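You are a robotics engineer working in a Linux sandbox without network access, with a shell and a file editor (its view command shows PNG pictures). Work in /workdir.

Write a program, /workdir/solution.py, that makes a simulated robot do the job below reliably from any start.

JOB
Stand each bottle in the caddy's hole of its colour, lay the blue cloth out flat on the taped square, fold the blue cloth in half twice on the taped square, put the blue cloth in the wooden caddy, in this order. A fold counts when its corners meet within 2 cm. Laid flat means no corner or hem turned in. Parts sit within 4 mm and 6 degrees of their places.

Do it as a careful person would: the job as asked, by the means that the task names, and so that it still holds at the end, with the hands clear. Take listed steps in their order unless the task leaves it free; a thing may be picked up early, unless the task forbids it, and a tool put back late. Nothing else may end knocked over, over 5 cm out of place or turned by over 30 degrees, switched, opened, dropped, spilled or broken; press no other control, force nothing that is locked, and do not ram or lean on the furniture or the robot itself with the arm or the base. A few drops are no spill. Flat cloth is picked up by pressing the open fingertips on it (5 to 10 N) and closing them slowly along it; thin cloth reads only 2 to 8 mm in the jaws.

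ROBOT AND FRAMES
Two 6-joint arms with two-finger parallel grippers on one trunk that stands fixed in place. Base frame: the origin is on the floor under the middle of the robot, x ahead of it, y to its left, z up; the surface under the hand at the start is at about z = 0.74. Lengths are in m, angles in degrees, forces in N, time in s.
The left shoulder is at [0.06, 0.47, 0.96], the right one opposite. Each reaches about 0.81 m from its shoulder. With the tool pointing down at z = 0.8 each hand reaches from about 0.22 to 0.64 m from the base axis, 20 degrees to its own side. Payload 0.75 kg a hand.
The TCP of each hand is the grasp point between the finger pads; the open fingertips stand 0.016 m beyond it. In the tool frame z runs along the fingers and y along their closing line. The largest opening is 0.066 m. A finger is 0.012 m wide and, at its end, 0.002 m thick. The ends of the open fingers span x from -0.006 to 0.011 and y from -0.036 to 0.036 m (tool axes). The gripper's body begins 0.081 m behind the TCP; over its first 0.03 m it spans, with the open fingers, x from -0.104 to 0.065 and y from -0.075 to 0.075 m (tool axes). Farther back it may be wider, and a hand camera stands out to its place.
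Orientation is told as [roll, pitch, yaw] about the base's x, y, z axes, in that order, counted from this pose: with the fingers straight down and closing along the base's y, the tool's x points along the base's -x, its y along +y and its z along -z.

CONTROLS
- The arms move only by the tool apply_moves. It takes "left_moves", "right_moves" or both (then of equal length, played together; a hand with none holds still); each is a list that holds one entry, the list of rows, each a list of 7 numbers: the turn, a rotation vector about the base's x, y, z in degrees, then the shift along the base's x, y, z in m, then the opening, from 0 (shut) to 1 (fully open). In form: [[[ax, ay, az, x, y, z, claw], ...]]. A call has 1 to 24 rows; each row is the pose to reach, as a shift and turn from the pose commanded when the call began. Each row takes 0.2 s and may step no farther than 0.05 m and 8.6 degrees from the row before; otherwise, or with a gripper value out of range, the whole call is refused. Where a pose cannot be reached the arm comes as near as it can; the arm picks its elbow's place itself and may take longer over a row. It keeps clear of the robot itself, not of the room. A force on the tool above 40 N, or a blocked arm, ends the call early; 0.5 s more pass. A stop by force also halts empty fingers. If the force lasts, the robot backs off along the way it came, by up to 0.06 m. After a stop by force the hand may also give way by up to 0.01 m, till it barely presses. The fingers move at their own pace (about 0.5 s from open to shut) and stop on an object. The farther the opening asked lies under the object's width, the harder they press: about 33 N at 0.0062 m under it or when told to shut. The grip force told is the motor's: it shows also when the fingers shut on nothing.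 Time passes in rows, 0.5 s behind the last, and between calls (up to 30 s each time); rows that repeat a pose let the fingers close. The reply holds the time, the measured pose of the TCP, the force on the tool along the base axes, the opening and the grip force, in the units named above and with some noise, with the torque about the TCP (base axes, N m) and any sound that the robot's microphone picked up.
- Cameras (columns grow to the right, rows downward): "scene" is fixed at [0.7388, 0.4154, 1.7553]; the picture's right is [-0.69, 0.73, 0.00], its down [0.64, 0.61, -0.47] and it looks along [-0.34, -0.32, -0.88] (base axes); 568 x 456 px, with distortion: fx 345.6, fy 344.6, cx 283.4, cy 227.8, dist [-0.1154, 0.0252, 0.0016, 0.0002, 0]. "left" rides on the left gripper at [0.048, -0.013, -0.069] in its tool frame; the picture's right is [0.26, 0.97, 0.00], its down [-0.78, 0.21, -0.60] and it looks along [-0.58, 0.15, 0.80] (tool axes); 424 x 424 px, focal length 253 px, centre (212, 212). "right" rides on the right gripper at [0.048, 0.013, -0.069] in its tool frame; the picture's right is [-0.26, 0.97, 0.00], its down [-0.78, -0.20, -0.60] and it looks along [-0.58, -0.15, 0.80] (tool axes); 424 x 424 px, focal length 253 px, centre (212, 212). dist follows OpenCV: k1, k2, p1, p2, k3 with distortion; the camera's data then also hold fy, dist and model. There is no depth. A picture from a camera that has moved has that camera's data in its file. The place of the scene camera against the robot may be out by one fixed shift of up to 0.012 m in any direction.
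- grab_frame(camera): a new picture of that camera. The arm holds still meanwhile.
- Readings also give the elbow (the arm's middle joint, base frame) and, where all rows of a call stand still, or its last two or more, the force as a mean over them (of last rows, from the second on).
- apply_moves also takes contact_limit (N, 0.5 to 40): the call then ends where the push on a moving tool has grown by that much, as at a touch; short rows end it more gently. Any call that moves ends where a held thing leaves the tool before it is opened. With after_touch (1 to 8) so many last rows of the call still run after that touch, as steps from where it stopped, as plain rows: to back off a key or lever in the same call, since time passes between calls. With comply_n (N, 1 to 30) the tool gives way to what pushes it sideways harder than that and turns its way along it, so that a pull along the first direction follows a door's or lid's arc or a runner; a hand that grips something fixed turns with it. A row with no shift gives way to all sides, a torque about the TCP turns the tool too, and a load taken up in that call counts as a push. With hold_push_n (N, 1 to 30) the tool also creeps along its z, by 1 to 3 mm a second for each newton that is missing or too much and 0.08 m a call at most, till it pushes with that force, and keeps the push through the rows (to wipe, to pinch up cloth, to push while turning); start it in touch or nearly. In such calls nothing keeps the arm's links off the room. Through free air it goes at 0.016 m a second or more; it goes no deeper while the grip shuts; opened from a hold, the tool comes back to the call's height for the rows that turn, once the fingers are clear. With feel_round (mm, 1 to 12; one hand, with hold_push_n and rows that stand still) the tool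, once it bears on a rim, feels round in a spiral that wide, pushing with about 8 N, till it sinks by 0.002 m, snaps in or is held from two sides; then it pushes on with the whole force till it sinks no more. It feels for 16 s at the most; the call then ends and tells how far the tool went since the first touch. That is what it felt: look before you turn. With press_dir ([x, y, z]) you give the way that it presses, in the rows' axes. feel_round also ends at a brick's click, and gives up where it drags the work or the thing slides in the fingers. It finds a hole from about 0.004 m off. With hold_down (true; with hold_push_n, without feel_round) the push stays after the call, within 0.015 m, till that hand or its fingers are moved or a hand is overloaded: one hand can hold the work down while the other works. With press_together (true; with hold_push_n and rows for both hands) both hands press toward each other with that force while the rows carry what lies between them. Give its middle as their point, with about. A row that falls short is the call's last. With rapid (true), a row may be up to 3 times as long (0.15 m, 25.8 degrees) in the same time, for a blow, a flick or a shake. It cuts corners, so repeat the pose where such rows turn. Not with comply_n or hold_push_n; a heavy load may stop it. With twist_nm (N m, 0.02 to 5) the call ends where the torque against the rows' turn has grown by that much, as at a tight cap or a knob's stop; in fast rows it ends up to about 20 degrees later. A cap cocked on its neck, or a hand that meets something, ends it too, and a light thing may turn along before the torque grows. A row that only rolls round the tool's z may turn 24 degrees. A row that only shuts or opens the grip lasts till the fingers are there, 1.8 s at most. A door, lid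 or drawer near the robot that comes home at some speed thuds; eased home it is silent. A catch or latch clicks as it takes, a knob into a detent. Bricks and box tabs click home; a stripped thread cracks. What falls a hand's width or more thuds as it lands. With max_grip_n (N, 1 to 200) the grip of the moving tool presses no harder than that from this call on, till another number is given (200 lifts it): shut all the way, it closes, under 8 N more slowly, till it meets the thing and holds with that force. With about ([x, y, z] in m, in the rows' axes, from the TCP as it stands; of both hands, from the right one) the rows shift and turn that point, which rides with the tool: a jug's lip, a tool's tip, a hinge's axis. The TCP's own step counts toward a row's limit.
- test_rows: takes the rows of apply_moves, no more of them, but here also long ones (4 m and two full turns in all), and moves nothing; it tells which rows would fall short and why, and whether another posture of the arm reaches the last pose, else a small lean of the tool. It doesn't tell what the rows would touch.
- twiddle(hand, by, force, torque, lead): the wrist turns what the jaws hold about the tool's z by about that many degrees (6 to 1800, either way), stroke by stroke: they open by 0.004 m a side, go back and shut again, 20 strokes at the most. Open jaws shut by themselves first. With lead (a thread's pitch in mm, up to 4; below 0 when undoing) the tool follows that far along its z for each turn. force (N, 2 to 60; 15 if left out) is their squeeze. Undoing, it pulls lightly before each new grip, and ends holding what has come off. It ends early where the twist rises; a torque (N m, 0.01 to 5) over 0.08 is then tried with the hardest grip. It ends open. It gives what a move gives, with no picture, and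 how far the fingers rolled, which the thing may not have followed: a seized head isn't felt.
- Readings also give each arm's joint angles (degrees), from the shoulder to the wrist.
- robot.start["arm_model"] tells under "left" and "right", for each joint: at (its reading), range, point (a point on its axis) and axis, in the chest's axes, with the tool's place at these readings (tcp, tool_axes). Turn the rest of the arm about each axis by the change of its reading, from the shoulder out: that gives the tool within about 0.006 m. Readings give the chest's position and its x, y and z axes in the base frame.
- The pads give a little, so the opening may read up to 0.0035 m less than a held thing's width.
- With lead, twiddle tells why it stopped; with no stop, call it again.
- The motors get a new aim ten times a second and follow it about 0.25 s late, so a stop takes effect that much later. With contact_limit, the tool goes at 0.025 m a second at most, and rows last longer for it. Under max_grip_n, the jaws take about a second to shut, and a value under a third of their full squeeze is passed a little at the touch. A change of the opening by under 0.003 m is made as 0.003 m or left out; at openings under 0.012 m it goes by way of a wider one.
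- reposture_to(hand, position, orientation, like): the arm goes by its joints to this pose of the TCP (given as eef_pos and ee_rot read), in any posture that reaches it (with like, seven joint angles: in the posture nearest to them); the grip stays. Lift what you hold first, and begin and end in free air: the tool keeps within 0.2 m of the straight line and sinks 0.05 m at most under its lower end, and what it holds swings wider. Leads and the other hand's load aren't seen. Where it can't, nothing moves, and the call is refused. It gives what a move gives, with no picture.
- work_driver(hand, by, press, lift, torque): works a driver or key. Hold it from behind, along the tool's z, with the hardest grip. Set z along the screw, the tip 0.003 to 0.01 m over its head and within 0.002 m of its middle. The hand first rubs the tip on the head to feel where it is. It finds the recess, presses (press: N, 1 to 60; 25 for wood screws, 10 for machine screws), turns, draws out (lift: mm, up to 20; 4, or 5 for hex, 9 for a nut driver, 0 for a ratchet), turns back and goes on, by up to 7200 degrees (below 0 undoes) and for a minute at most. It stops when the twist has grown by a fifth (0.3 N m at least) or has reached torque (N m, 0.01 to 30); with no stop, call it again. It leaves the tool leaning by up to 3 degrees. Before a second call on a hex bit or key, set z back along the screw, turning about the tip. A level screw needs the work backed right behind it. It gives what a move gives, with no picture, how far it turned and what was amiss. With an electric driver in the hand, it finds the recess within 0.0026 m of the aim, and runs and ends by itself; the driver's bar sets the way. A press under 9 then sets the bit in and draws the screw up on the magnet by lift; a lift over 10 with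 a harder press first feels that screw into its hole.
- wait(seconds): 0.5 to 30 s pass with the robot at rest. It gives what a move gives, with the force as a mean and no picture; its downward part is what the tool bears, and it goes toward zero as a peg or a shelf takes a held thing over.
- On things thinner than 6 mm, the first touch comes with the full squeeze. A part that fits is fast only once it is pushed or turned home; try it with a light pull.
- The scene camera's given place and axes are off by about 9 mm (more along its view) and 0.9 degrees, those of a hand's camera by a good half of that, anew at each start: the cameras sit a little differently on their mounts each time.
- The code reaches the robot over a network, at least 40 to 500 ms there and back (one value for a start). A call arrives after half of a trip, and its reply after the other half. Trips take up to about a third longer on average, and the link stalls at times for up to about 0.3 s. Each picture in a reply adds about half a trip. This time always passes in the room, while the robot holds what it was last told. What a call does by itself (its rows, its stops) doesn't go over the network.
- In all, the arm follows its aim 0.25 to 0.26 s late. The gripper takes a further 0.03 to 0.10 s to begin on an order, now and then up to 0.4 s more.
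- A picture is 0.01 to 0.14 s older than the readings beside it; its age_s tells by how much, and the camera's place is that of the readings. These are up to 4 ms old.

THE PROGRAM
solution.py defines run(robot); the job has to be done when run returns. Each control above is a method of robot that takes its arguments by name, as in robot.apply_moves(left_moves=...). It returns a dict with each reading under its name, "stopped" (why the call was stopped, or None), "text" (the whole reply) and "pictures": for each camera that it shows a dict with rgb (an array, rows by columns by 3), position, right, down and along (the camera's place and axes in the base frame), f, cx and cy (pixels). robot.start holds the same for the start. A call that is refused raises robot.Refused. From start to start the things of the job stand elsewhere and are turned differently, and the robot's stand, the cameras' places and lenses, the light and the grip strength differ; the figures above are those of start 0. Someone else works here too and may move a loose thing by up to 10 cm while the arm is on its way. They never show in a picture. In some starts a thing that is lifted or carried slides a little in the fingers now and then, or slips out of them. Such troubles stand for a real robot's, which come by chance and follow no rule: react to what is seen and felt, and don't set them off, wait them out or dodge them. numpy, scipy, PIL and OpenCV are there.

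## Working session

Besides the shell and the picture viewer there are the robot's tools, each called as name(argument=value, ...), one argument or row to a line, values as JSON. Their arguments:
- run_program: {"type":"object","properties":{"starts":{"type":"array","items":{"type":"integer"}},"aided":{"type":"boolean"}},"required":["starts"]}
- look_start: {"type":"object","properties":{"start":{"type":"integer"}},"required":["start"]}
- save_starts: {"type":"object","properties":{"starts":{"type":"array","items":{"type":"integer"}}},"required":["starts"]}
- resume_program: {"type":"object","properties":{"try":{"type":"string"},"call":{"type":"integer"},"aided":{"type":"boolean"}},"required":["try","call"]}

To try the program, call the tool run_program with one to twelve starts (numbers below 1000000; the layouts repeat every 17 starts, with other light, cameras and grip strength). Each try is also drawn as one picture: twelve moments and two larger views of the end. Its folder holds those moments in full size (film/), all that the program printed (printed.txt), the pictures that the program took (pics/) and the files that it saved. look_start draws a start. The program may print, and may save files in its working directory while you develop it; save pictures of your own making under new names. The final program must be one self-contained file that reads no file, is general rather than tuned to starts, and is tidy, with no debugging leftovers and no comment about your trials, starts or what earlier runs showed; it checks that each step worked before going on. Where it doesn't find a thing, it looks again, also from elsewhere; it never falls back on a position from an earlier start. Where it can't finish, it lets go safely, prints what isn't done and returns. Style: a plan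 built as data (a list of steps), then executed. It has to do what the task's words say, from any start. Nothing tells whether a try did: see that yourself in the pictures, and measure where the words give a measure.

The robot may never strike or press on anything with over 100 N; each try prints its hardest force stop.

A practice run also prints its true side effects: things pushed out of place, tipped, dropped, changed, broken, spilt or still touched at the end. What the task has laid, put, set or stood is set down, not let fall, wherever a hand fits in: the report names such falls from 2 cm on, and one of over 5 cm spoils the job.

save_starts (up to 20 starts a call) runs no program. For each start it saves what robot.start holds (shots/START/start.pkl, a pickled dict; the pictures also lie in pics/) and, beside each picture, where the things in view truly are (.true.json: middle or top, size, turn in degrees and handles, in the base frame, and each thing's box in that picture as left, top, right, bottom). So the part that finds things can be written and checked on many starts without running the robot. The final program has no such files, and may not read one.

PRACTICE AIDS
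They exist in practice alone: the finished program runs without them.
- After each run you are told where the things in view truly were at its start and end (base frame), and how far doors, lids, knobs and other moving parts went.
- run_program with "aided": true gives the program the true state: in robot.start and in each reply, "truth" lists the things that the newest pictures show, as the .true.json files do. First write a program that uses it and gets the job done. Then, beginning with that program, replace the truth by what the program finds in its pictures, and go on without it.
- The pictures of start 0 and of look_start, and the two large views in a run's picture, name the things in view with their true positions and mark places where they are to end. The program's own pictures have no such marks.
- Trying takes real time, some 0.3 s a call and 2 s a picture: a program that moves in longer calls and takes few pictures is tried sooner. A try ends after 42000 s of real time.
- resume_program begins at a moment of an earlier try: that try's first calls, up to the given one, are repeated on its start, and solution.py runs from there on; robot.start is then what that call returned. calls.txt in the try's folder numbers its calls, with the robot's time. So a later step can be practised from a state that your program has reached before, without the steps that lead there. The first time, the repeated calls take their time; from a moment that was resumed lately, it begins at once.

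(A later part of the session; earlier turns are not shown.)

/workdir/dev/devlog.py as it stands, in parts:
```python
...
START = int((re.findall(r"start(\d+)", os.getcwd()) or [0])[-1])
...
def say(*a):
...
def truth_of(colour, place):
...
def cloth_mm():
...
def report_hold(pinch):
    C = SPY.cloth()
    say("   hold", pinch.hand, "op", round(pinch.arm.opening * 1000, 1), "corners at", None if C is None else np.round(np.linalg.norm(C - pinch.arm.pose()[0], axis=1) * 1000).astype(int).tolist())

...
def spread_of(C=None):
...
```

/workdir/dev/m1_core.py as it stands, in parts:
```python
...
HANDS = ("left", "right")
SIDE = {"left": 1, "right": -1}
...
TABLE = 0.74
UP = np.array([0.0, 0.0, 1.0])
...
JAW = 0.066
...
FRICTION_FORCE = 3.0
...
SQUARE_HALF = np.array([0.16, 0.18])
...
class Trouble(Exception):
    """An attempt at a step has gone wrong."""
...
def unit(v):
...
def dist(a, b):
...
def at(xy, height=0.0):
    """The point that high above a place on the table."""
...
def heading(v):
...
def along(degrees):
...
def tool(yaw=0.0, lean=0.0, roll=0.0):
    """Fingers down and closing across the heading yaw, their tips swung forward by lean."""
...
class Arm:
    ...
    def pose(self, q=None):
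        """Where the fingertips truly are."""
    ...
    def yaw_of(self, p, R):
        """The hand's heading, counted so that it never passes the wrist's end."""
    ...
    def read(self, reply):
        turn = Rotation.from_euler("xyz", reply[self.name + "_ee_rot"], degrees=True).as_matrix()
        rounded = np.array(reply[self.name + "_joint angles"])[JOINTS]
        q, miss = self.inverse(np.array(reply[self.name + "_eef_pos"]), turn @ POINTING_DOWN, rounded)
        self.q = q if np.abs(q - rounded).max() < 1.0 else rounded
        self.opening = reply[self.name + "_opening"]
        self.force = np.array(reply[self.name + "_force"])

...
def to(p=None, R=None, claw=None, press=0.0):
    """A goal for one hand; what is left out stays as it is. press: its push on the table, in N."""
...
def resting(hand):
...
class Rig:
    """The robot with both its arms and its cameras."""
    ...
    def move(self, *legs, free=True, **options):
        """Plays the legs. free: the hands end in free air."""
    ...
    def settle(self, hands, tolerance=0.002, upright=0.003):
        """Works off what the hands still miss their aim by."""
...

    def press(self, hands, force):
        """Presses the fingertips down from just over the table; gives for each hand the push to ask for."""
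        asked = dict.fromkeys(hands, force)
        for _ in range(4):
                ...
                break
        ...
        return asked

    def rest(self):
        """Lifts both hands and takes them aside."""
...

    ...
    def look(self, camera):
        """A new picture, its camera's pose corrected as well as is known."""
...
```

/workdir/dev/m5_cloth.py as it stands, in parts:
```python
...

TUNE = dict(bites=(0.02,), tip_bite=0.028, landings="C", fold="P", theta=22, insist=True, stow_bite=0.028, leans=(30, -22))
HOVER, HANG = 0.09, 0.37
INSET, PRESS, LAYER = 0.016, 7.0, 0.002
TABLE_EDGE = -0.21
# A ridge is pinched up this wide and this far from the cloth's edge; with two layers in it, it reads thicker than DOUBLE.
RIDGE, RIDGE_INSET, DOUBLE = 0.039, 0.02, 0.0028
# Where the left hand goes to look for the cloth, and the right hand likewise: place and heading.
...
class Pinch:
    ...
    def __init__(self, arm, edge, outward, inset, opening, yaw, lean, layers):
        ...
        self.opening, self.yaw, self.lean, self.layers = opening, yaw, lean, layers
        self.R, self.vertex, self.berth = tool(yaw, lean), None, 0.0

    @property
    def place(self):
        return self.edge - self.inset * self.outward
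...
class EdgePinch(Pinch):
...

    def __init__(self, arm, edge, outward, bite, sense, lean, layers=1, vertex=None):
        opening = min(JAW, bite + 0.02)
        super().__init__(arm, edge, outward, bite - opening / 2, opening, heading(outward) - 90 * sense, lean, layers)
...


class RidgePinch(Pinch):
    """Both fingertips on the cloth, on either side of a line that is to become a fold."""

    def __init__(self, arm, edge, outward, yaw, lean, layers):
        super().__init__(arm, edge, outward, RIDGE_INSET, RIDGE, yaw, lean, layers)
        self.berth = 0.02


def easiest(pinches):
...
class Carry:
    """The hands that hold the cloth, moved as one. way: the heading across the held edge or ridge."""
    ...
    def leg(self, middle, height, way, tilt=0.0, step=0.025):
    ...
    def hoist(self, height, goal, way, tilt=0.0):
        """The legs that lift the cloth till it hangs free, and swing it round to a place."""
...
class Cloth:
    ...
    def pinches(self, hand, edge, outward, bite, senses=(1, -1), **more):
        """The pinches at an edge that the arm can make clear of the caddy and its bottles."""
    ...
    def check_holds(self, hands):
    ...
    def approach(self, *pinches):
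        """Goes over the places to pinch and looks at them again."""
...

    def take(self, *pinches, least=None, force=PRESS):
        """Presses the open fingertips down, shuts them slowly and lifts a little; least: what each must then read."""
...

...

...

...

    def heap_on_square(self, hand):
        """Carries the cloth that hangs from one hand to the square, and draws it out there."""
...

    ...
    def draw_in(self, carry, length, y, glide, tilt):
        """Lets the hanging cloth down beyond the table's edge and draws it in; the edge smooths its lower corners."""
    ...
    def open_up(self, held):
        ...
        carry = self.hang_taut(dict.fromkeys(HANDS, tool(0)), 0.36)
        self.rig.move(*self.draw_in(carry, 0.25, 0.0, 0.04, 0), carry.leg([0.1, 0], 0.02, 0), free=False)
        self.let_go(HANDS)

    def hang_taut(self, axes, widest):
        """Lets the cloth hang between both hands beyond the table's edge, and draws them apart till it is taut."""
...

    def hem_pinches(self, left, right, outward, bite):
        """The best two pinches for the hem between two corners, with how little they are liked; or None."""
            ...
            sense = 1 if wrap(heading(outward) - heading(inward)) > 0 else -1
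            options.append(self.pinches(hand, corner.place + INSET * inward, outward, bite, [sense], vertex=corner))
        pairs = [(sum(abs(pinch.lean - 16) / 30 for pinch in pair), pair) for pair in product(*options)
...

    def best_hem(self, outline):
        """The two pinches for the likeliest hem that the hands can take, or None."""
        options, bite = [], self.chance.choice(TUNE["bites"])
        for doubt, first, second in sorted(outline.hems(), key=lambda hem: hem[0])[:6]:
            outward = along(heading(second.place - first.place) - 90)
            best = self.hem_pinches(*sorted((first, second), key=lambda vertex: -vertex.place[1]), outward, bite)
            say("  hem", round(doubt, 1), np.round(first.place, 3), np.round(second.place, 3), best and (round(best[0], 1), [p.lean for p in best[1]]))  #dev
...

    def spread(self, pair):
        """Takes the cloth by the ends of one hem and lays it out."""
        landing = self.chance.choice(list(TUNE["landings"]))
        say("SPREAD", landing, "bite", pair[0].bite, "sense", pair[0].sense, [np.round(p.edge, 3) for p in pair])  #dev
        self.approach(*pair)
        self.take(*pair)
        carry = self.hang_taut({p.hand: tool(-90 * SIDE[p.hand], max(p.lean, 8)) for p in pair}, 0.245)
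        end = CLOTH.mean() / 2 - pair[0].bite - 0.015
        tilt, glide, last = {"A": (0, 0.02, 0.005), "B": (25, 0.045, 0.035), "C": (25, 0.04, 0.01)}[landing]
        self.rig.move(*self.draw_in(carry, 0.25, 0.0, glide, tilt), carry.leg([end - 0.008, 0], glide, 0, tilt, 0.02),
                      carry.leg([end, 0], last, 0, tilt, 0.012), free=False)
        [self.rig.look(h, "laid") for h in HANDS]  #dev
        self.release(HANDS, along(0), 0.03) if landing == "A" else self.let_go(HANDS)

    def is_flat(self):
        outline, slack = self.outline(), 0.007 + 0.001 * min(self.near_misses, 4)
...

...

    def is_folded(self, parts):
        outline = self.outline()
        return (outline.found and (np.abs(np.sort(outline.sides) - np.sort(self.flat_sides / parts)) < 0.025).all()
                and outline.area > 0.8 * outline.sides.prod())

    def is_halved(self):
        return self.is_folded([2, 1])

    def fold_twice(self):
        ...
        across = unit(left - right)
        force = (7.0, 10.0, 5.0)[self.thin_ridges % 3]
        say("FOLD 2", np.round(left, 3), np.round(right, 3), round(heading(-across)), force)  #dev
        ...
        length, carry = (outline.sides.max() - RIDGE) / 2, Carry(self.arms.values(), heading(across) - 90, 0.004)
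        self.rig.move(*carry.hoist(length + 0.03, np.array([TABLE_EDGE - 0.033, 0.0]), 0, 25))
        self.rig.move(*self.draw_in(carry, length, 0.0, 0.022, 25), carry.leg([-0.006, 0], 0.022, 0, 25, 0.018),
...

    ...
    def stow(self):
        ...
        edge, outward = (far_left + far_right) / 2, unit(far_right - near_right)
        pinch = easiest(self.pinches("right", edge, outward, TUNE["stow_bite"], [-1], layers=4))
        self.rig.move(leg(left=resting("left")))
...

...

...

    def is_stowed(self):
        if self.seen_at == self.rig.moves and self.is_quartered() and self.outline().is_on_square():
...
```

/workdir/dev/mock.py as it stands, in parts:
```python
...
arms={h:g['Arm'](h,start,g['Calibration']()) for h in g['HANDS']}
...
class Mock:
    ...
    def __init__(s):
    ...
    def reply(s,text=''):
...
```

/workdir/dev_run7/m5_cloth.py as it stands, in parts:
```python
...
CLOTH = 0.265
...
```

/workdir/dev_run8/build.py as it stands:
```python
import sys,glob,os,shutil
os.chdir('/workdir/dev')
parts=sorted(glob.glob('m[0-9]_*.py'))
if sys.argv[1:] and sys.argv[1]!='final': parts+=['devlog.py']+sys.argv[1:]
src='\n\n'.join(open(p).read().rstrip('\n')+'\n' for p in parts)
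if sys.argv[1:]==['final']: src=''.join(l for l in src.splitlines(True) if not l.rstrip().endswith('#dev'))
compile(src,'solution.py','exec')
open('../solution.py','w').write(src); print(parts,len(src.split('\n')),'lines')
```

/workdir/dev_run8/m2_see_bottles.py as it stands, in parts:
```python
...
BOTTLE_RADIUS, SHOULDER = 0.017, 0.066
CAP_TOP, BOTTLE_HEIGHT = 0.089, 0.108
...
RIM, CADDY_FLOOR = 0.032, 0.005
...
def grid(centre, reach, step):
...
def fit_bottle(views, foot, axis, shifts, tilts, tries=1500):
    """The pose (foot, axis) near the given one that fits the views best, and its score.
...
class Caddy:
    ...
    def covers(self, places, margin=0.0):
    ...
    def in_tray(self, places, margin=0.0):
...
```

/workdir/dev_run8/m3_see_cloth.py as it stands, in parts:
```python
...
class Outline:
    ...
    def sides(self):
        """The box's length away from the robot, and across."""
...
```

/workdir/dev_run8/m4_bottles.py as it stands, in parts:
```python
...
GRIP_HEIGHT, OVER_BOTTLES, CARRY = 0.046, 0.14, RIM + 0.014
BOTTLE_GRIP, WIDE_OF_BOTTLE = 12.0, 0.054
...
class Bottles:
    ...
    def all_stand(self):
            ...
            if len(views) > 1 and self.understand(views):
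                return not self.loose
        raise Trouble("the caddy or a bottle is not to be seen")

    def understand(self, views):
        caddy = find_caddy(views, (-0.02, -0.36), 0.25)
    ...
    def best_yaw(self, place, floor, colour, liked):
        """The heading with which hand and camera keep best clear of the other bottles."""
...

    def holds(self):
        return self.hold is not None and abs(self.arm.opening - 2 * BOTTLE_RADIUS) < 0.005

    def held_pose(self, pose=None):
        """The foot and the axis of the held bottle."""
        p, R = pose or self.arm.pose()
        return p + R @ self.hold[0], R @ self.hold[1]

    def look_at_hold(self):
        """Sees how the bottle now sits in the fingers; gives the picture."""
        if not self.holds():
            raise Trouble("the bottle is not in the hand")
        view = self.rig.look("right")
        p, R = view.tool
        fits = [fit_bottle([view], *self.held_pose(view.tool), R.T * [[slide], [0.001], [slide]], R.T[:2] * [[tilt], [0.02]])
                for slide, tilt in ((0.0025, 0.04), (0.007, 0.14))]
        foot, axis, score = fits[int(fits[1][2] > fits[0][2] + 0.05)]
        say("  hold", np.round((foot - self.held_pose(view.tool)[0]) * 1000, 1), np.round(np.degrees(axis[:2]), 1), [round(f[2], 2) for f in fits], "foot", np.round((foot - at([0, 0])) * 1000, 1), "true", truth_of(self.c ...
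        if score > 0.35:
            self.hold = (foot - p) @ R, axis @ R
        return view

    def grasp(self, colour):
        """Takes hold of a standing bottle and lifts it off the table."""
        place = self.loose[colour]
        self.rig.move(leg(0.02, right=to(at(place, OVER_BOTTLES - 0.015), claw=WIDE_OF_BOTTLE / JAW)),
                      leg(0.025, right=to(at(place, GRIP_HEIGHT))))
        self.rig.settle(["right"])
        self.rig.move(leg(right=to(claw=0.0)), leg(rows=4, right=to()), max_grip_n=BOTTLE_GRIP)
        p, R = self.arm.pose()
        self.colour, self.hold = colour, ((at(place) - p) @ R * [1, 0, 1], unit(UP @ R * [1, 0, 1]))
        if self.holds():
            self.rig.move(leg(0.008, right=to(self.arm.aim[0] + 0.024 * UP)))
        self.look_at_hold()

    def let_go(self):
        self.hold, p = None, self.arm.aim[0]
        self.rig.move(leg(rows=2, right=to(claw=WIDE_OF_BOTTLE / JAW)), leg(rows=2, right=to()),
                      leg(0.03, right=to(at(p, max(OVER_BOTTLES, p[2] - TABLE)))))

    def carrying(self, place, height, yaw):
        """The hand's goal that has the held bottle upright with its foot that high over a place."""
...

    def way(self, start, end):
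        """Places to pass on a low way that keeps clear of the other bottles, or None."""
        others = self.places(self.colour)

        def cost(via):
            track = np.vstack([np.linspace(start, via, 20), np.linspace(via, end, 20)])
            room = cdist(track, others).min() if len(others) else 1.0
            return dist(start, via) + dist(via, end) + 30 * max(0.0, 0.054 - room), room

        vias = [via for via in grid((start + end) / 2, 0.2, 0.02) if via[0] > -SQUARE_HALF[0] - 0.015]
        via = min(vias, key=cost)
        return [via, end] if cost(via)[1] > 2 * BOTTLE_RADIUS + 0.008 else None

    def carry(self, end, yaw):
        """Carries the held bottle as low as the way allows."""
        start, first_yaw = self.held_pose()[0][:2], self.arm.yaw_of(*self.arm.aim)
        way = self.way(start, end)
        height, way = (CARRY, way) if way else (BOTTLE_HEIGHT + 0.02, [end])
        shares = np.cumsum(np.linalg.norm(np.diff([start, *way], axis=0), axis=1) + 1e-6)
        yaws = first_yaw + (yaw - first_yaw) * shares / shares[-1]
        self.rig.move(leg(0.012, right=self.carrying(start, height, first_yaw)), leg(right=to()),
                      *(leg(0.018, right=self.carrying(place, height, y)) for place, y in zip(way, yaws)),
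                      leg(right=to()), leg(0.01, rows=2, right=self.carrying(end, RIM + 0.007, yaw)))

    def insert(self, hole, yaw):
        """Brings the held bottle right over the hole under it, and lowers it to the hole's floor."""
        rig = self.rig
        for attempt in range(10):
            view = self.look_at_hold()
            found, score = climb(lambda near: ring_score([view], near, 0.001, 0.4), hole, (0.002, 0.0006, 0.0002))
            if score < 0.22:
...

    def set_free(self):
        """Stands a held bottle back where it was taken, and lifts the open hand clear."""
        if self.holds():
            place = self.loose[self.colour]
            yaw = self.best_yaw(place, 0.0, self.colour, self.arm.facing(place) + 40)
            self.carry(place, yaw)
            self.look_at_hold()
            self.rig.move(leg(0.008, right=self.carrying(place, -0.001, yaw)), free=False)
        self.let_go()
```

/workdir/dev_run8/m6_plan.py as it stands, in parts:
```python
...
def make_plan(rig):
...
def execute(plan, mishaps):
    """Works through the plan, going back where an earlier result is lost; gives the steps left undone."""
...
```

```bash
cd /workdir; cp -r dev dev_run26; cd dev; python3 - <<'E'
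import re
s=open('m1_core.py').read()
s=s.replace('''        self.opening = reply[self.name + "_opening"]
''','''        self.opening, self.grip = reply[self.name + "_opening"], reply[self.name + "_grip_force"]
''')
old=s[s.index('    def press(self, hands, force):'):s.index('    def rest(self):')]
new='''    def press(self, forces):
        """Presses the fingertips down from just over the table; gives for each hand the push to ask for."""
        asked = dict(forces)
        for _ in range(4):
            self.move(leg(rows=2, **{h: to(press=asked[h]) for h in forces}), leg(**{h: to(press=asked[h]) for h in forces}))
            lacking = {h: force + FRICTION_FORCE - self.arms[h].force[2] for h, force in forces.items()}
            say("press", asked, {h: (self.arms[h].force.tolist(), round(self.arms[h].pose()[0][2] - TABLE, 4)) for h in forces})  #dev
            if all(-5 < lack < 2 for lack in lacking.values()):
                break
            asked = {h: float(np.clip(asked[h] + 0.8 * lacking[h], 1, force + 11)) for h, force in forces.items()}
        return asked

'''
s=s.replace(old,new)
open('m1_core.py','w').write(s)

s=open('m5_cloth.py').read()
s=s.replace('''TUNE = dict(bites=(0.02,), tip_bite=0.028, landings="C", fold="P", theta=22, insist=True, stow_bite=0.028, leans=(30, -22))''',
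'''TUNE = dict(bites=(0.023, 0.028), insets=(0.016, 0.035), tip_bite=0.03, fold="Q", theta=22, stow_bite=0.034, sweep=1.0, leans=(30, -22), forces=(14, 18, 22), ridge2=0.039)''')
s=s.replace('''INSET, PRESS, LAYER = 0.016, 7.0, 0.002''','''INSET, PRESS, CLOTH_GRIP, LAYER = 0.016, 7.0, 16.0, 0.002''')
s=s.replace("RIDGE, RIDGE_INSET, DOUBLE = 0.039, 0.02, 0.0028","RIDGE, RIDGE_INSET, DOUBLE = 0.039, 0.02, 0.003")
s=s.replace('''        self.R, self.vertex, self.berth = tool(yaw, lean), None, 0.0
''','''        self.R, self.vertex, self.berth = tool(yaw, lean), None, 0.0
        # How hard it presses, how far the hand follows the outer finger, and how thick the catch must read.
        self.force, self.sweep, self.least = PRESS, 0.0, 0.0004
''')
s=s.replace('''    def __init__(self, arm, edge, outward, bite, sense, lean, layers=1, vertex=None):
        opening = min(JAW, bite + 0.02)''','''    def __init__(self, arm, edge, outward, bite, sense, lean, layers=1, vertex=None, margin=0.02):
        opening = min(JAW, bite + margin)''')
s=s.replace('''    def __init__(self, arm, edge, outward, yaw, lean, layers):
        super().__init__(arm, edge, outward, RIDGE_INSET, RIDGE, yaw, lean, layers)''','''    def __init__(self, arm, edge, outward, yaw, lean, layers, width=RIDGE):
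        super().__init__(arm, edge, outward, RIDGE_INSET, width, yaw, lean, layers)''')
old=s[s.index('    def take(self, *pinches'):s.index('    def heap_on_square')]
new='''    def persist(self, *legs, **options):
        """Plays the legs; the robot takes cloth that settles in the fingers for a thing that is lost."""
        for _ in range(3):
            try:
                return self.rig.move(*legs, **options)
            except Stopped as stop:
                if "left the tool" not in str(stop):
                    raise
                legs = legs[-1:]

    def take(self, *pinches):
        """Presses the open fingertips down, shuts them slowly and lifts a little."""
        rig, hands = self.rig, [pinch.hand for pinch in pinches]

        def goals(height=0.0, shut=0.0, push=None):
            floors = {p: p.layers * LAYER / 2 + CADDY_FLOOR * self.bottles.caddy.in_tray(p.place) for p in pinches}
            return {p.hand: to(at(p.place - p.sweep * shut * p.opening / 2 * p.outward, floors[p] + height), p.R,
                               (1 - shut) * p.opening / JAW, push[p.hand] if push else 0.0) for p in pinches}

        rig.move(leg(0.03, **goals(0.02)), leg(0.01, **goals(0.007)))
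        rig.settle(hands, 0.0015)
        rig.move(leg(**goals()), free=False)
        push = rig.press({p.hand: p.force for p in pinches})
        start = {p.hand: (p.arm.pose()[0], p.arm.force[2]) for p in pinches}  #dev
        self.persist(leg(rows=5, **goals(0.0, 1 - 0.013 / min(p.opening for p in pinches), push)), free=False, max_grip_n=200)
        push = {p.hand: push[p.hand] * PRESS / p.force for p in pinches}
        self.persist(leg(**goals(0.0, 1.0, push)), leg(rows=2, **goals(0.0, 1.0, push)), free=False, max_grip_n=CLOTH_GRIP)
        for p in pinches:  #dev
            say("   shut", p.hand, "lean", p.lean, "op", round(p.arm.opening * 1000, 1), "grip", p.arm.grip, "off", np.round((start[p.hand][0] - at(p.place)) * 1000, 1), "slid", np.round((p.arm.pose()[0] - start[p.hand][0])[:2] * 1000, 1), "F", start[p.hand][1], p.arm.force[2])  #dev
        if not all(p.arm.opening > p.least for p in pinches):
            [rig.look(h, "missed") for h in hands]  #dev
            rig.move(leg(rows=5, **goals(push=push)), leg(**goals(push=push)), leg(0.015, **goals(0.03)), free=False)
            raise Trouble("the fingers have not caught the cloth")
        self.persist(leg(0.012, rows=2, **{h: to(at(self.arms[h].pose()[0], 0.026), claw=0.0) for h in hands}))
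        for pinch in pinches:  #dev
            rig.look(pinch.hand, "up"); report_hold(pinch)  #dev
        self.check_holds(hands)

    def let_go(self, hands):
        """Opens the fingers a little and draws them off the cloth, the way they point."""
        def drawn(back, rise, more):
            return {h: to(self.arms[h].aim[0] - back * self.arms[h].pose()[1][:, 2] + rise * UP,
                          claw=(self.arms[h].opening + more) / JAW) for h in hands}

        say("   set", cloth_mm(), spread_of(), "tilt", [np.round(np.degrees(np.arcsin(self.arms[h].pose()[1][:2, 2]))).tolist() for h in hands])  #dev
        self.rig.move(leg(rows=2, **drawn(0, 0.002, 0.012)), leg(**{h: to() for h in hands}), leg(0.012, **drawn(0.035, 0.002, 0.012)),
                      leg(0.03, **drawn(0.05, 0.06, 0.028)), free=False)
        [self.rig.look(h, "off") for h in hands]  #dev

'''
s=s.replace(old,new)
s=s.replace('''    def hem_pinches(self, left, right, outward, bite):''','''    def hem_pinches(self, left, right, outward, bite, inset):''')
s=s.replace('''corner.place + INSET * inward, outward, bite, [sense], vertex=corner))''','''corner.place + inset * inward, outward, bite, [sense], vertex=corner if inset == INSET else None))''')
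s=s.replace('''        options, bite = [], self.chance.choice(TUNE["bites"])
''','''        options, bite = [], self.chance.choice(TUNE["bites"])
        inset = self.chance.choice(TUNE["insets"]) if outline.area > 0.6 * CLOTH.prod() else INSET
        self.inset = inset
''')
s=s.replace('''key=lambda vertex: -vertex.place[1]), outward, bite)''','''key=lambda vertex: -vertex.place[1]), outward, bite, inset)''')
old=s[s.index('    def spread(self, pair):'):s.index('    def is_flat(self):')]
new='''    def spread(self, pair):
        """Takes the cloth by the ends of one hem and lays it out."""
        say("SPREAD", round(self.inset * 1000), "bite", pair[0].bite, "sense", pair[0].sense, [np.round(p.edge, 3) for p in pair])  #dev
        self.approach(*pair)
        self.take(*pair)
        carry = self.hang_taut({p.hand: tool(-90 * SIDE[p.hand], max(p.lean, 8)) for p in pair}, 0.277 - 2 * self.inset)
        depth = np.clip(CLOTH.sum() - dist(*(arm.pose()[0] for arm in self.arms.values())) - 2 * self.inset, *CLOTH)
        end = depth - CLOTH.mean() / 2 - pair[0].bite - 0.005
        self.rig.move(*self.draw_in(carry, 0.25, 0.0, 0.045, 25), carry.leg([end - 0.008, 0], 0.045, 0, 25, 0.02),
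                      carry.leg([end, 0], 0.035, 0, 25, 0.012), free=False)
        [self.rig.look(h, "laid") for h in HANDS]  #dev
        self.let_go(HANDS)

'''
s=s.replace(old,new)
s=s.replace('''carry.leg([0.1, 0], 0.02, 0), free=False)''','''carry.leg([0.11, 0], 0.03, 0), free=False)''')
old=s[s.index('    def is_folded(self, parts):'):s.index('    def is_halved(self):')]
new='''    def is_folded(self, parts):
        outline = self.outline()
        excess = np.sort(outline.sides) - np.sort(self.flat_sides / parts) if outline.found else np.ones(2)
        return (np.abs(excess) < 0.013).all() and outline.area > 0.85 * outline.sides.prod()

'''
s=s.replace(old,new)
old=s[s.index('        force = (7.0, 10.0, 5.0)'):s.index('        self.rig.move(*carry.hoist(length + 0.03, np.array([TABLE_EDGE - 0.033, 0.0])')]
new='''        width = TUNE["ridge2"]
        pair = (RidgePinch(self.arms["left"], left, across, heading(-across), TUNE["leans"][0], 2, width),
                RidgePinch(self.arms["right"], right, -across, heading(-across), TUNE["leans"][1], 2, width))
        hems = pair[TUNE["fold"] == "P"]
        hems.force = TUNE["forces"][min(self.thin_ridges, 2)]
        if self.thin_ridges < 2:
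            hems.least = DOUBLE
        say("FOLD 2", np.round(left, 3), np.round(right, 3), round(heading(-across)), hems.force)  #dev
        self.approach(*pair)
        self.thin_ridges += 1
        self.take(*pair)
        self.thin_ridges = 0
        length, carry = (outline.sides.max() - width) / 2, Carry(self.arms.values(), heading(across) - 90, 0.004)
'''
s=s.replace(old,new)
old=s[s.index('        pinch = easiest(self.pinches("right", edge, outward, TUNE["stow_bite"]'):s.index('    def is_stowed(self):')]
new='''        pinch = easiest(self.pinches("right", edge, outward, TUNE["stow_bite"], [-1], layers=4, margin=0.01))
        pinch.sweep = TUNE["sweep"]
        self.rig.move(leg(left=resting("left")))
        self.approach(pinch)
        self.take(pinch)
        length, way = outline.sides[0] - pinch.bite, caddy.yaw - 90
        carry = Carry([pinch.arm], heading(outward))

        def station(advance, height, tilt, step=0.016):
            return carry.leg(caddy.tray + advance * along(way), height, way, tilt, step)

        # The bend that takes the cloth, trailing on the table, to the front of the tray.
        ends = np.array([carry.middle, carry.middle + 0.07 * outward, caddy.tray - 0.33 * along(way), caddy.tray - 0.2 * along(way)])
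        bend = [carry.leg(np.array([(1 - s) ** 3, 3 * s * (1 - s) ** 2, 3 * s * s * (1 - s), s ** 3]) @ ends, 0.028,
                          carry.way + (way - carry.way) * s ** 1.5, min(25, 80 * s), 0.016) for s in np.linspace(0.1, 1, 10)]
        self.rig.move(*bend, station(-0.15, RIM + 0.033, 25))
        self.rig.look("scene", "hang"); self.rig.look("right", "hangr"); say("   hang", cloth_mm(), spread_of())  #dev
        self.check_holds(["right"])
        self.rig.move(station(-0.09, RIM + 0.033, 25), station(-0.03, 0.042, 25), station(length / 2 - 0.016, 0.03, 25),
                      station(length / 2 - 0.008, CADDY_FLOOR + 0.01, 25, 0.008), free=False)
        self.let_go(["right"])

'''
s=s.replace(old,new)
open('m5_cloth.py','w').write(s)

s=open('m4_bottles.py').read()
s=s.replace('''        return self.hold is not None and abs(self.arm.opening - 2 * BOTTLE_RADIUS) < 0.005''','''        return self.hold is not None and abs(self.arm.opening - 2 * BOTTLE_RADIUS) < 0.005 and self.arm.grip > BOTTLE_GRIP / 3''')
s=s.replace('''        self.rig.move(leg(right=to(claw=0.0)), leg(rows=4, right=to()), max_grip_n=BOTTLE_GRIP)
''','''        self.rig.move(leg(right=to(claw=0.0)), leg(rows=6, right=to()), max_grip_n=BOTTLE_GRIP)
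''')
open('m4_bottles.py','w').write(s)
E
cat mock.py; grep -n "opening" m4_bottles.py
```

```text
"""dry run of solution.py on a kinematic stand-in with drawn pictures: catches exceptions, refused rows and unreachable poses"""
import sys,pickle,os,inspect
import numpy as np, cv2
os.chdir('/workdir/tmp')
g={}; exec(compile(open('/workdir/solution.py').read(),'solution.py','exec'),g)
from scipy.spatial.transform import Rotation as Ro
start=pickle.load(open('/workdir/runs/006_start0/calls.pkl','rb'))['start']
arms={h:g['Arm'](h,start,g['Calibration']()) for h in g['HANDS']}
O=np.array([0.432,0]); at=g['at']; CIRC=g['COMPASS']
COL=dict(white=(200,200,200),violet=(90,40,130),teal=(20,140,140),black=(30,30,30))
s=0.1345
SHAPES=dict(heap=[(.12,.25),(.22,.24),(.25,.36),(.13,.38)],mid=[(-.06,-.05),(.05,-.07),(.09,.06),(-.03,.08)],kite=[(.11,.17),(-.1,.0),(-.125,-.08),(-.04,-.1)],
  fold=[(.1,.156),(-.125,.016),(.015,-.21),(.1,-.156)],skew=[(-.15,-.12),(.11,-.16),(.15,.1),(-.11,.14)],flat=[(-s-.01,-s),(s-.01,-s),(s-.01,s),(-s-.01,s)],half=[(-s-.01,-s),(-.01,-s),(-.01,s),(-s-.01,s)],quarter=[(-s-.01,-s),(-.01,-s),(-.01,0),(-s-.01,0)],
  curl=[(-s-.01,-s+.025),(-s+.015,-s),(s-.01,-s),(s-.01,s),(-s-.01,s)],tray=[(-.02,-.415),(.11,-.415),(.11,-.285),(-.02,-.285)])
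def rect(c,t,w,l): return [tuple(np.array(c)+a*w/2*g['along'](-t)+b*l/2*g['along'](90-t)) for a,b in ((-1,-1),(1,-1),(1,1),(-1,1))]
SHAPES.update(halfP=rect((-.015,.02),60,.13,.27),halfQ=rect((-.055,-.022),22,.13,.27),quarter=rect((-.05,0),0,.138,.13))
class Mock:
    class Refused(Exception): pass
    def __init__(s):
        s.start=start; s.t=0; s.cmd={h:a.told for h,a in arms.items()}; s.claw={h:1 for h in arms}; s.k=0; s.turned=False; s.held=None; s.shape='heap'; s.low=dict.fromkeys(arms,0); s.f=dict.fromkeys(arms,0)
        s.b={x['name'].split()[0]:np.r_[np.array(x['centre'][:2])-O,0] for x in start['truth'] if 'bottle' in x['name']}
    def tips(s,h): p,R=arms[h].forward(arms[h].q)[:2]; return p+R@g['TIP']-[*O,0.74]
    def reply(s,text=''):
        r=dict(t=round(s.t,1),stopped=None,text=text)
        for h,a in arms.items():
            p,R=a.forward(a.q)[:2]
            r.update({h+'_eef_pos':p,h+'_ee_rot':Ro.from_matrix(R@g['POINTING_DOWN']).as_euler('xyz',degrees=True),h+'_joint angles':np.insert(a.q,2,0),h+'_opening':max(0.033 if s.held and h=='right' else 0.003,s.claw[h]*0.066),h+'_force':[0,0,s.f[h]],h+'_grip_force':0})
        return r
    def apply_moves(s,**k):
        text=''; stack=[f.function for f in inspect.stack(0)]
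        for h,a in arms.items():
            if h+'_moves' not in k: continue
            rows=np.array(k[h+'_moves'][0]); assert len(rows)<=24; p0,R0=s.cmd[h]; p1,R1=p0,R0; n=len(rows)
            for row in rows:
                p,R=p0+row[3:6],g['exp_rot'](np.radians(row[:3]))@R0
                f=3 if k.get('rapid') else 1
                assert g['dist'](p,p1)<=0.05*f and g['turn_between'](R,R1)<=8.6*f; p1,R1=p,R
                last=a.q; q,m=a.inverse(p,R,a.q+g['SAG']+g['FRICTION']*np.sign(0)); q=q-g['SAG']; FR=np.array([.2,1.0,.55,.15,.3,.25]); a.q=np.clip(a.q,q-FR,q+FR)
                if m>0.003: text=f'{h} out of reach {p} {q.round()}'
                if np.abs(a.q-last).max()>30*f: text=f'{h} jump {last.round()} {q.round()}'
                z=s.tips(h)[2]; s.f[h]=0
                if z<0:
                    pp,RR=a.forward(a.q)[:2]; a.q=a.inverse(pp-[0,0,z],RR,a.q)[0]; s.f[h]=3-400*z
                if h=='right':
                    t=s.tips(h)
                    if s.held and row[6]>0.6: s.b[s.held][2]=0.005; s.held=None
                    if s.held: s.b[s.held]=t-[0,0,0.046]
                    elif row[6]<0.3: s.held=next((c for c,b in s.b.items() if np.hypot(*(b-t)[:2])<0.01 and t[2]<0.07),None)
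            s.cmd[h]=p,R; s.claw[h]=row[6]
        if 'trail' in stack: s.shape='kite'
        if ('release' in stack or 'let_go' in stack) and 'stand_next' not in stack:
            for fn,shape in (('fetch','mid'),('open_up','fold'),('spread','curl' if s.shape=='fold' or s.shape=='curl' and not s.turned else 'flat'),('fold_once','half'+g['TUNE']['fold']),('fold_twice','quarter'),('stow','tray')):
                if fn in stack: s.shape=shape
        if 'approach' in stack: s.turned=s.shape in ('curl','flat')
        s.t+=0.2*n+0.7; return s.reply(text)
    def wait(s,seconds): s.t+=seconds; return s.reply()
    def grab_frame(s,camera):
        s.k+=1; s.t+=0.4; pic=dict(start['pictures'][camera])
        if camera!='scene':
            a=arms[camera]; p,R=a.forward(a.q)[:2]; Rc=R@a.mount[1]
            pic.update(position=p+R@a.mount[0],right=Rc[:,0],down=Rc[:,1],along=Rc[:,2])
        v=g['View'](pic); H,W=v.rgb.shape[:2]; P=v.hit(np.stack(np.meshgrid(np.arange(W*1.),np.arange(H*1.)),-1))
        im=np.full((H,W,3),120,np.uint8); x,y=np.abs(P[...,0]-0.432),np.abs(P[...,1])
        im[(x<.17)&(y<.19)&((x>.15)|(y>.17))]=(220,215,170)
        def fill(pts,col):
            pts=np.array(pts,float).reshape(-1,3)+[*O,0]
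            if ((pts-v.p)@v.R[:,2]).min()>0.01: cv2.fillConvexPoly(im,cv2.convexHull((np.clip(v.project(pts),-3000,3000)*16).astype(np.int32)),col,cv2.LINE_AA,4)
        Q=v.hit(np.stack(np.meshgrid(np.arange(W*1.),np.arange(H*1.)),-1),0.032); im[(np.abs(Q[...,0]-0.447)<.118)&(np.abs(Q[...,1]+.35)<.118)]=(200,160,100)
        for k,c in enumerate(('black','teal','violet','white')): fill(at([-0.0675,-0.35+(k-1.5)*0.0557]+0.0235*CIRC,0.032),COL[c]); fill(at([-0.0675,-0.35+(k-1.5)*0.0557]+0.019*CIRC,0.032),(70,60,50))
        m=np.zeros((H,W),np.uint8); sh=np.array(SHAPES[s.shape])+O; ins=np.ones((H,W),bool)
        for a_,b_ in zip(sh,np.roll(sh,-1,0)): ins&=((b_-a_)[0]*(P[...,1]-a_[1])-(b_-a_)[1]*(P[...,0]-a_[0]))>0
        im[ins]=(45,80,125)
        for c,b in sorted(s.b.items(),key=lambda e:-np.linalg.norm(e[1][:2]+O-v.p[:2])):
            fill([at(b[:2]+0.017*CIRC,z) for z in (b[2] if not (0.002<b[2]<0.032 and abs(b[0]+0.0675)<0.004) else 0.032,b[2]+0.066)],COL[c]); fill([at(b[:2]+0.0105*CIRC,b[2]+z) for z in (0.077,0.089)],(245,245,245)); fill([at(b[:2]+r*CIRC,b[2]+z) for r,z in ((0.004,0.09),(0.002,0.108))],(205,205,205))
        pic['rgb']=im
        return dict(pictures={camera:pic},truth=start['truth'],text='')
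g['run'](Mock())
74:        return self.hold is not None and abs(self.arm.opening - 2 * BOTTLE_RADIUS) < 0.005 and self.arm.grip > BOTTLE_GRIP / 3
```

```bash
cd /workdir/dev; python3 - <<'E'
s=open('m4_bottles.py').read()
old=s[s.index('    def holds(self):'):s.index('    def let_go(self):')]
new='''    def holds(self):
        return self.hold is not None and self.arm.opening > 0.003 and self.arm.grip > BOTTLE_GRIP / 3

    def held_pose(self, pose=None):
        """The foot and the axis of the held bottle."""
        p, R = pose or self.arm.pose()
        return p + R @ self.hold[0], R @ self.hold[1]

    def look_at_hold(self):
        """Sees how the bottle now sits in the fingers; gives the picture."""
        if not self.holds():
            raise Trouble("the bottle is not in the hand")
        view = self.rig.look("right")
        (p, R), (foot, axis) = view.tool, self.held_pose(view.tool)
        level = (p - foot) @ axis
        if self.arm.opening > 1.6 * BOTTLE_RADIUS:
            guesses = [(level, 0.0025, 0.04), (level, 0.007, 0.14), (level + 0.01, 0.004, 0.05), (SHOULDER, 0.004, 0.05)]
        else:
            guesses = [(CAP_TOP + (0.009 if self.arm.opening < BOTTLE_RADIUS else -0.009), 0.006, 0.08)]
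        fits = [fit_bottle([view], foot + (level - guess) * axis, axis, R.T * [[slide], [0.001], [slide]], R.T[:2] * [[tilt], [0.02]])
                for guess, slide, tilt in guesses]
        foot, axis, score = max(fits, key=lambda fit: fit[2] + 0.05 * (fit is fits[0]))
        say("  hold", np.round((foot - self.held_pose(view.tool)[0]) * 1000, 1), np.round(np.degrees(axis[:2]), 1), [round(f[2], 2) for f in fits], "foot", np.round((foot - at([0, 0])) * 1000, 1), "true", truth_of(self.colour, foot[:2]))  #dev
        if score > 0.35 or len(fits) == 1:
            self.hold = (foot - p) @ R, axis @ R
        return view

    def check_hold(self):
        """Makes sure that the fingers still have the bottle well by its body; gives the picture."""
        view = self.look_at_hold()
        if -self.hold[0] @ self.hold[1] > SHOULDER - 0.008:
            raise Trouble("the bottle has slid down in the fingers")
        return view

    def grasp(self, colour):
        """Takes hold of a standing bottle and lifts it off the table."""
        place = self.loose[colour]
        self.rig.move(leg(0.02, right=to(at(place, OVER_BOTTLES - 0.015), claw=WIDE_OF_BOTTLE / JAW)),
                      leg(0.025, right=to(at(place, GRIP_HEIGHT))))
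        self.rig.settle(["right"])
        for rows in (6, 2, 2, 2):
            self.rig.move(leg(right=to(claw=0.0)), leg(rows=rows, right=to()), max_grip_n=BOTTLE_GRIP)
            if self.arm.grip > BOTTLE_GRIP / 2:
                break
        p, R = self.arm.pose()
        self.colour, self.hold = colour, ((at(place) - p) @ R * [1, 0, 1], unit(UP @ R * [1, 0, 1]))
        if self.holds():
            self.rig.move(leg(0.008, right=to(self.arm.aim[0] + 0.024 * UP)))
        self.check_hold()

'''
s=s.replace(old,new)
old=s[s.index('    def way(self, start, end):'):s.index('    def insert(self')]
new='''    def way(self, start, end):
        """Places in a close row from start to end, and the least height at which they clear the other bottles."""
        others = self.places(self.colour)

        def track(via):
            return np.vstack([np.linspace(a, b, 2 + int(dist(a, b) / 0.018))[1:] for a, b in ((start, via), (via, end))])

        def room(via):
            return cdist(track(via), others).min() if len(others) else 1.0

        vias = [via for via in grid((start + end) / 2, 0.2, 0.02) if via[0] > -SQUARE_HALF[0] - 0.015]
        via = min(vias, key=lambda via: dist(start, via) + dist(via, end) + 30 * max(0.0, 0.054 - room(via)))
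        if room(via) > 2 * BOTTLE_RADIUS + 0.008:
            return track(via), CARRY
        return track((start + end) / 2), BOTTLE_HEIGHT + 0.02

    def carry(self, end, yaw):
        """Carries the held bottle as low as the way allows, and looks at it again before it comes over the caddy."""
        start, first_yaw = self.held_pose()[0][:2], self.arm.yaw_of(*self.arm.aim)
        places, height = self.way(start, end)
        stations = list(zip([start, *places], np.linspace(first_yaw, yaw, len(places) + 1)))
        edge = int(self.caddy.covers(places, BOTTLE_RADIUS + 0.008).argmax())
        if edge > 2:
            self.rig.move(*(leg(0.02, right=self.carrying(place, height, y)) for place, y in stations[:edge + 1]))
            self.check_hold()
        self.rig.move(*(leg(0.02, right=self.carrying(place, height, y)) for place, y in stations[edge if edge > 2 else 0:]),
                      leg(right=to()), leg(0.01, rows=2, right=self.carrying(end, RIM + 0.007, yaw)))

'''
s=s.replace(old,new)
s=s.replace('''            view = self.look_at_hold()
            found, score''','''            view = self.check_hold()
            found, score''')
old=s[s.index('    def set_free(self):'):]
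new='''    def set_free(self):
        """Stands a held bottle back where it was taken, and lifts the open hand clear."""
        self.rig.move(leg(rows=2, right=to()), free=False)
        if self.holds():
            self.look_at_hold()
            place = self.loose[self.colour]
            yaw = self.best_yaw(place, 0.0, self.colour, self.arm.yaw_of(*self.arm.aim))
            if dist(self.held_pose()[0][:2], place) > 0.01:
                self.carry(place, yaw)
                self.look_at_hold()
            self.rig.move(leg(0.008, right=self.carrying(place, -0.001, yaw)), free=False)
        self.let_go()
'''
s=s.replace(old,new)
s=s.replace('''                return not self.loose
        raise Trouble("the caddy or a bottle is not to be seen")''','''                return not self.loose
        if not self.loose:
            raise Trouble("the caddy or a bottle is not to be seen")
        return False''')
s=s.replace('''        """Carries the held bottle as low as the way allows, and looks at it again before it comes over the caddy."""''','''        """Carries the held bottle as low as the way allows, and looks at it again before it comes over the caddy."""''')
s=s.replace('''stations[:edge + 1]))
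            self.check_hold()''','''stations[:edge + 1]))
            self.look_at_hold()''')
open('m4_bottles.py','w').write(s)
s=open('mock.py').read()
s=s.replace("h+'_grip_force':0}","h+'_grip_force':10*(s.claw[h]<0.3)}").replace("0.033 if s.held and h=='right' else 0.003","0.033 if s.held and h=='right' else 0.0035")
open('mock.py','w').write(s)
s=open('devlog.py').read()
s=s.replace('''round(pinch.arm.opening * 1000, 1), "corners at"''','''round(pinch.arm.opening * 1000, 1), "grip", pinch.arm.grip, "corners at"''')
open('devlog.py','w').write(s)
E
cat > e10.py <<'E'
@harness
def run(robot):
    V, t0 = int(os.environ.get("V", START)), time.time()
    TUNE.update(tip_bite=[0.03, 0.042][V // 2 % 2], fold="QP"[V % 2], forces=[(14, 20, 20), (20, 14, 20), (17, 24, 20)][V % 3], ridge2=[0.039, 0.039, 0.05][V // 4 % 3],
                sweep=[1.0, 0.6][V // 6 % 2], rounds=30, late=lambda: time.time() - t0 > 5000)
    say(TUNE)
    rig, mishaps = Rig(robot), (Trouble, robot.Refused)
    plan = make_plan(rig)
    undone = execute(plan, mishaps)
    while not undone and not TUNE["late"]() and not os.environ.get("V"):
        say("AGAIN")
        undone = execute(plan[2:], mishaps)
    rig.rest()
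E
python3 build.py e10.py; V=0 timeout 550 python3 mock.py 2>&1 | grep -v "settle\|press\|rated\|in hole" | cut -c1-170 | tail -70
```

```text
['m1_core.py', 'm2_see_bottles.py', 'm3_see_cloth.py', 'm4_bottles.py', 'm5_cloth.py', 'm6_plan.py', 'devlog.py', 'e10.py'] 2068 lines
[151 t=212.6]    stretch 0.356 0.356 [[0, 0, 0], [0, 0, 0]] [0.0035, 0.0035]
[152 t=213.7]    stretch 0.368 0.368 [[0, 0, 0], [0, 0, 0]] [0.0035, 0.0035]
[153 t=213.7]    hang [[195, 316, 1], [242, 260, 3], [117, 376, 34], [111, 421, 1]] [73, 104, 134, 173, 208, 56]
[154 t=219.2]    set [[195, 316, 1], [242, 260, 3], [117, 376, 34], [111, 421, 1]] [73, 104, 134, 173, 208, 56] tilt [[0.0, -0.0], [0.0, 0.0]]
[160 t=226.2] SURVEY open 0.31 [[195, 316, 1], [242, 260, 3], [117, 376, 34], [111, 421, 1]] area 0.67 [[261, 265], 32, [3, 137, 1, 3]]
[160 t=226.2]   hem 1.2 [0.099 0.154] [-0.123  0.015] (0.0, [16, 16])
[160 t=226.2]   hem 1.3 [-0.123  0.015] [ 0.014 -0.209] (1.1, [24, -8])
[160 t=226.2] SPREAD 16 bite 0.023 sense -1 [array([0.085, 0.146]), array([-0.11 ,  0.024])]
[162 t=229.9]    vertex shift left [1.3 2.2]
[163 t=229.9]    vertex shift right [-2.   0.3]
[169 t=238.9]    shut left lean 16 op 3.5 grip 10 off [-10.6   6.7   0.3] slid [-0.3  0.2] F 10.16824554134976 10.269959528464565
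[169 t=238.9]    shut right lean 16 op 3.5 grip 10 off [ -4.8 -10.2  -0. ] slid [-1.8 -3.9] F 9.32966903438259 10.555855746842521
[171 t=240.2]    hold left op 3.5 grip 10 corners at [203, 199, 226, 271]
[172 t=240.2]    hold right op 3.5 grip 10 corners at [440, 440, 437, 473]
[174 t=245.8]    stretch 0.244 0.244 [[0, 0, 0], [0, 0, 0]] [0.0035, 0.0035]
[175 t=246.9]    stretch 0.256 0.256 [[0, 0, 0], [0, 0, 0]] [0.0035, 0.0035]
[176 t=246.9]    hang [[195, 316, 1], [242, 260, 3], [117, 376, 34], [111, 421, 1]] [73, 104, 134, 173, 208, 56]
[180 t=253.7]    set [[195, 316, 1], [242, 260, 3], [117, 376, 34], [111, 421, 1]] [73, 104, 134, 173, 208, 56] tilt [[-15.0, -23.0], [-15.0, 23.0]]
[186 t=260.3] SURVEY open 0.31 [[195, 316, 1], [242, 260, 3], [117, 376, 34], [111, 421, 1]] area 1.01 [[269, 267], 0, [18, 3, 4, 3]]
[186 t=260.3]   hem 0.9 [ 0.123 -0.132] [0.123 0.133] (0.5, [24, 24])
[186 t=260.3]   hem 1.0 [0.123 0.133] [-0.144  0.133] None
[186 t=260.3]   hem 2.3 [-0.144  0.133] [-0.143 -0.109] (0.5, [16, 32])
[186 t=260.3]   hem 2.5 [-0.118 -0.133] [ 0.123 -0.132] None
[186 t=260.3]   hem 4.9 [-0.143 -0.109] [ 0.123 -0.132] None
[186 t=260.3]   hem 5.0 [-0.144  0.133] [-0.118 -0.133] (0.3, [16, 24])
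[186 t=260.3] SPREAD 35 bite 0.028 sense 1 [array([0.123, 0.098]), array([ 0.123, -0.097])]
[188 t=264.0]    edge shift left [0.001]
[189 t=264.0]    edge shift right [0.001]
[194 t=271.7]    shut left lean 24 op 3.5 grip 10 off [-6.1  4.1  0.5] slid [-1.2  0.7] F 8.593009230925583 9.123741594686694
[194 t=271.7]    shut right lean 24 op 3.5 grip 10 off [-6.  -4.   0.2] slid [-1.1 -0.6] F 8.449902524620986 8.958739189646556
[196 t=273.0]    hold left op 3.5 grip 10 corners at [229, 205, 273, 319]
[197 t=273.0]    hold right op 3.5 grip 10 corners at [426, 385, 478, 523]
[199 t=278.6]    stretch 0.207 0.206 [[0, 0, 0], [0, 0, 0]] [0.0035, 0.0035]
[200 t=279.7]    stretch 0.219 0.218 [[0, 0, 0], [0, 0, 0]] [0.0035, 0.0035]
[201 t=279.7]    hang [[195, 316, 1], [242, 260, 3], [117, 376, 34], [111, 421, 1]] [73, 104, 134, 173, 208, 56]
[205 t=286.5]    set [[195, 316, 1], [242, 260, 3], [117, 376, 34], [111, 421, 1]] [73, 104, 134, 173, 208, 56] tilt [[-17.0, -29.0], [-17.0, 29.0]]
[211 t=293.1] SURVEY open 0.31 [[195, 316, 1], [242, 260, 3], [117, 376, 34], [111, 421, 1]] area 1.01 [[269, 268], 0, [3, 3, 4, 3]]
[211 t=293.1] DONE lay the cloth flat on the square
[211 t=293.1] FOLD 1 Q
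[213 t=296.4]    edge shift left [0.001]
[214 t=296.4]    edge shift right [0.001]
[220 t=305.4]    shut left lean 16 op 3.5 grip 10 off [-6.4  5.6  0.4] slid [-1.2  1. ] F 8.04939314807884 8.430866869575635
[220 t=305.4]    shut right lean 16 op 3.5 grip 10 off [-6.4 -5.6  0.3] slid [-1.3 -1. ] F 8.003580139287811 8.395979354243208
[222 t=306.7]    hold left op 3.5 grip 10 corners at [289, 295, 288, 327]
[223 t=306.7]    hold right op 3.5 grip 10 corners at [487, 462, 515, 558]
[225 t=312.0]    hang [[195, 316, 1], [242, 260, 3], [117, 376, 34], [111, 421, 1]] [73, 104, 134, 173, 208, 56]
[227 t=319.0]    set [[195, 316, 1], [242, 260, 3], [117, 376, 34], [111, 421, 1]] [73, 104, 134, 173, 208, 56] tilt [[-18.0, -16.0], [-16.0, 24.0]]
[233 t=325.0] SURVEY open 0.31 [[195, 316, 1], [242, 260, 3], [117, 376, 34], [111, 421, 1]] area 0.49 [[130, 269], -22, [4, 5, 3, 2]]
[233 t=325.0] DONE fold the cloth in half
[233 t=325.0] FOLD 2 [-0.115  0.002] [ 0.006 -0.046] -22 14
[235 t=329.9]    edge shift left [0.001]
[236 t=329.9]    edge shift right [-0.001]
[243 t=340.2]    shut left lean 30 op 3.5 grip 10 off [-7.9 18.2  0.4] slid [ 4.  -9.3] F 15.336595326996402 8.926301910904685
[243 t=340.2]    shut right lean -22 op 3.5 grip 10 off [-7.  -7.5  0.2] slid [-0. -0.] F 9.581784500589816 9.58178450044935
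[245 t=341.5]    hold left op 3.5 grip 10 corners at [431, 429, 431, 469]
[246 t=341.5]    hold right op 3.5 grip 10 corners at [422, 404, 444, 486]
[248 t=346.8]    hang [[195, 316, 1], [242, 260, 3], [117, 376, 34], [111, 421, 1]] [73, 104, 134, 173, 208, 56]
[249 t=352.7]    set [[195, 316, 1], [242, 260, 3], [117, 376, 34], [111, 421, 1]] [73, 104, 134, 173, 208, 56] tilt [[-21.0, -30.0], [-23.0, 22.0]]
[256 t=362.8] SURVEY open 0.31 [[195, 316, 1], [242, 260, 3], [117, 376, 34], [111, 421, 1]] area 0.25 [[138, 128], 0, [3, 3, 2, 3]]
[256 t=362.8] DONE fold the cloth in half again
[256 t=362.8] STOW
[259 t=368.6]    edge shift right [-0.001]
[265 t=377.2]    shut right lean 16 op 3.5 grip 10 off [-8.7 -9.8  0.1] slid [-15.6   6.7] F 10.143525148154906 0
[267 t=378.3]    hold right op 3.5 grip 10 corners at [385, 371, 403, 444]
[271 t=385.1]    hang [[195, 316, 1], [242, 260, 3], [117, 376, 34], [111, 421, 1]] [73, 104, 134, 173, 208, 56]
[272 t=390.0]    set [[195, 316, 1], [242, 260, 3], [117, 376, 34], [111, 421, 1]] [73, 104, 134, 173, 208, 56] tilt [[16.0, 29.0]]
[276 t=395.0] END [[195, 316, 1], [242, 260, 3], [117, 376, 34], [111, 421, 1]] [73, 104, 134, 173, 208, 56] (array([0.123, 0.123]), array([0.001, 0.001, 0.001, 0.015]))
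[276 t=395.0] DONE put the cloth in the caddy
[277 t=397.7] DONE take the hands clear
[278 t=398.8] real seconds 37
```

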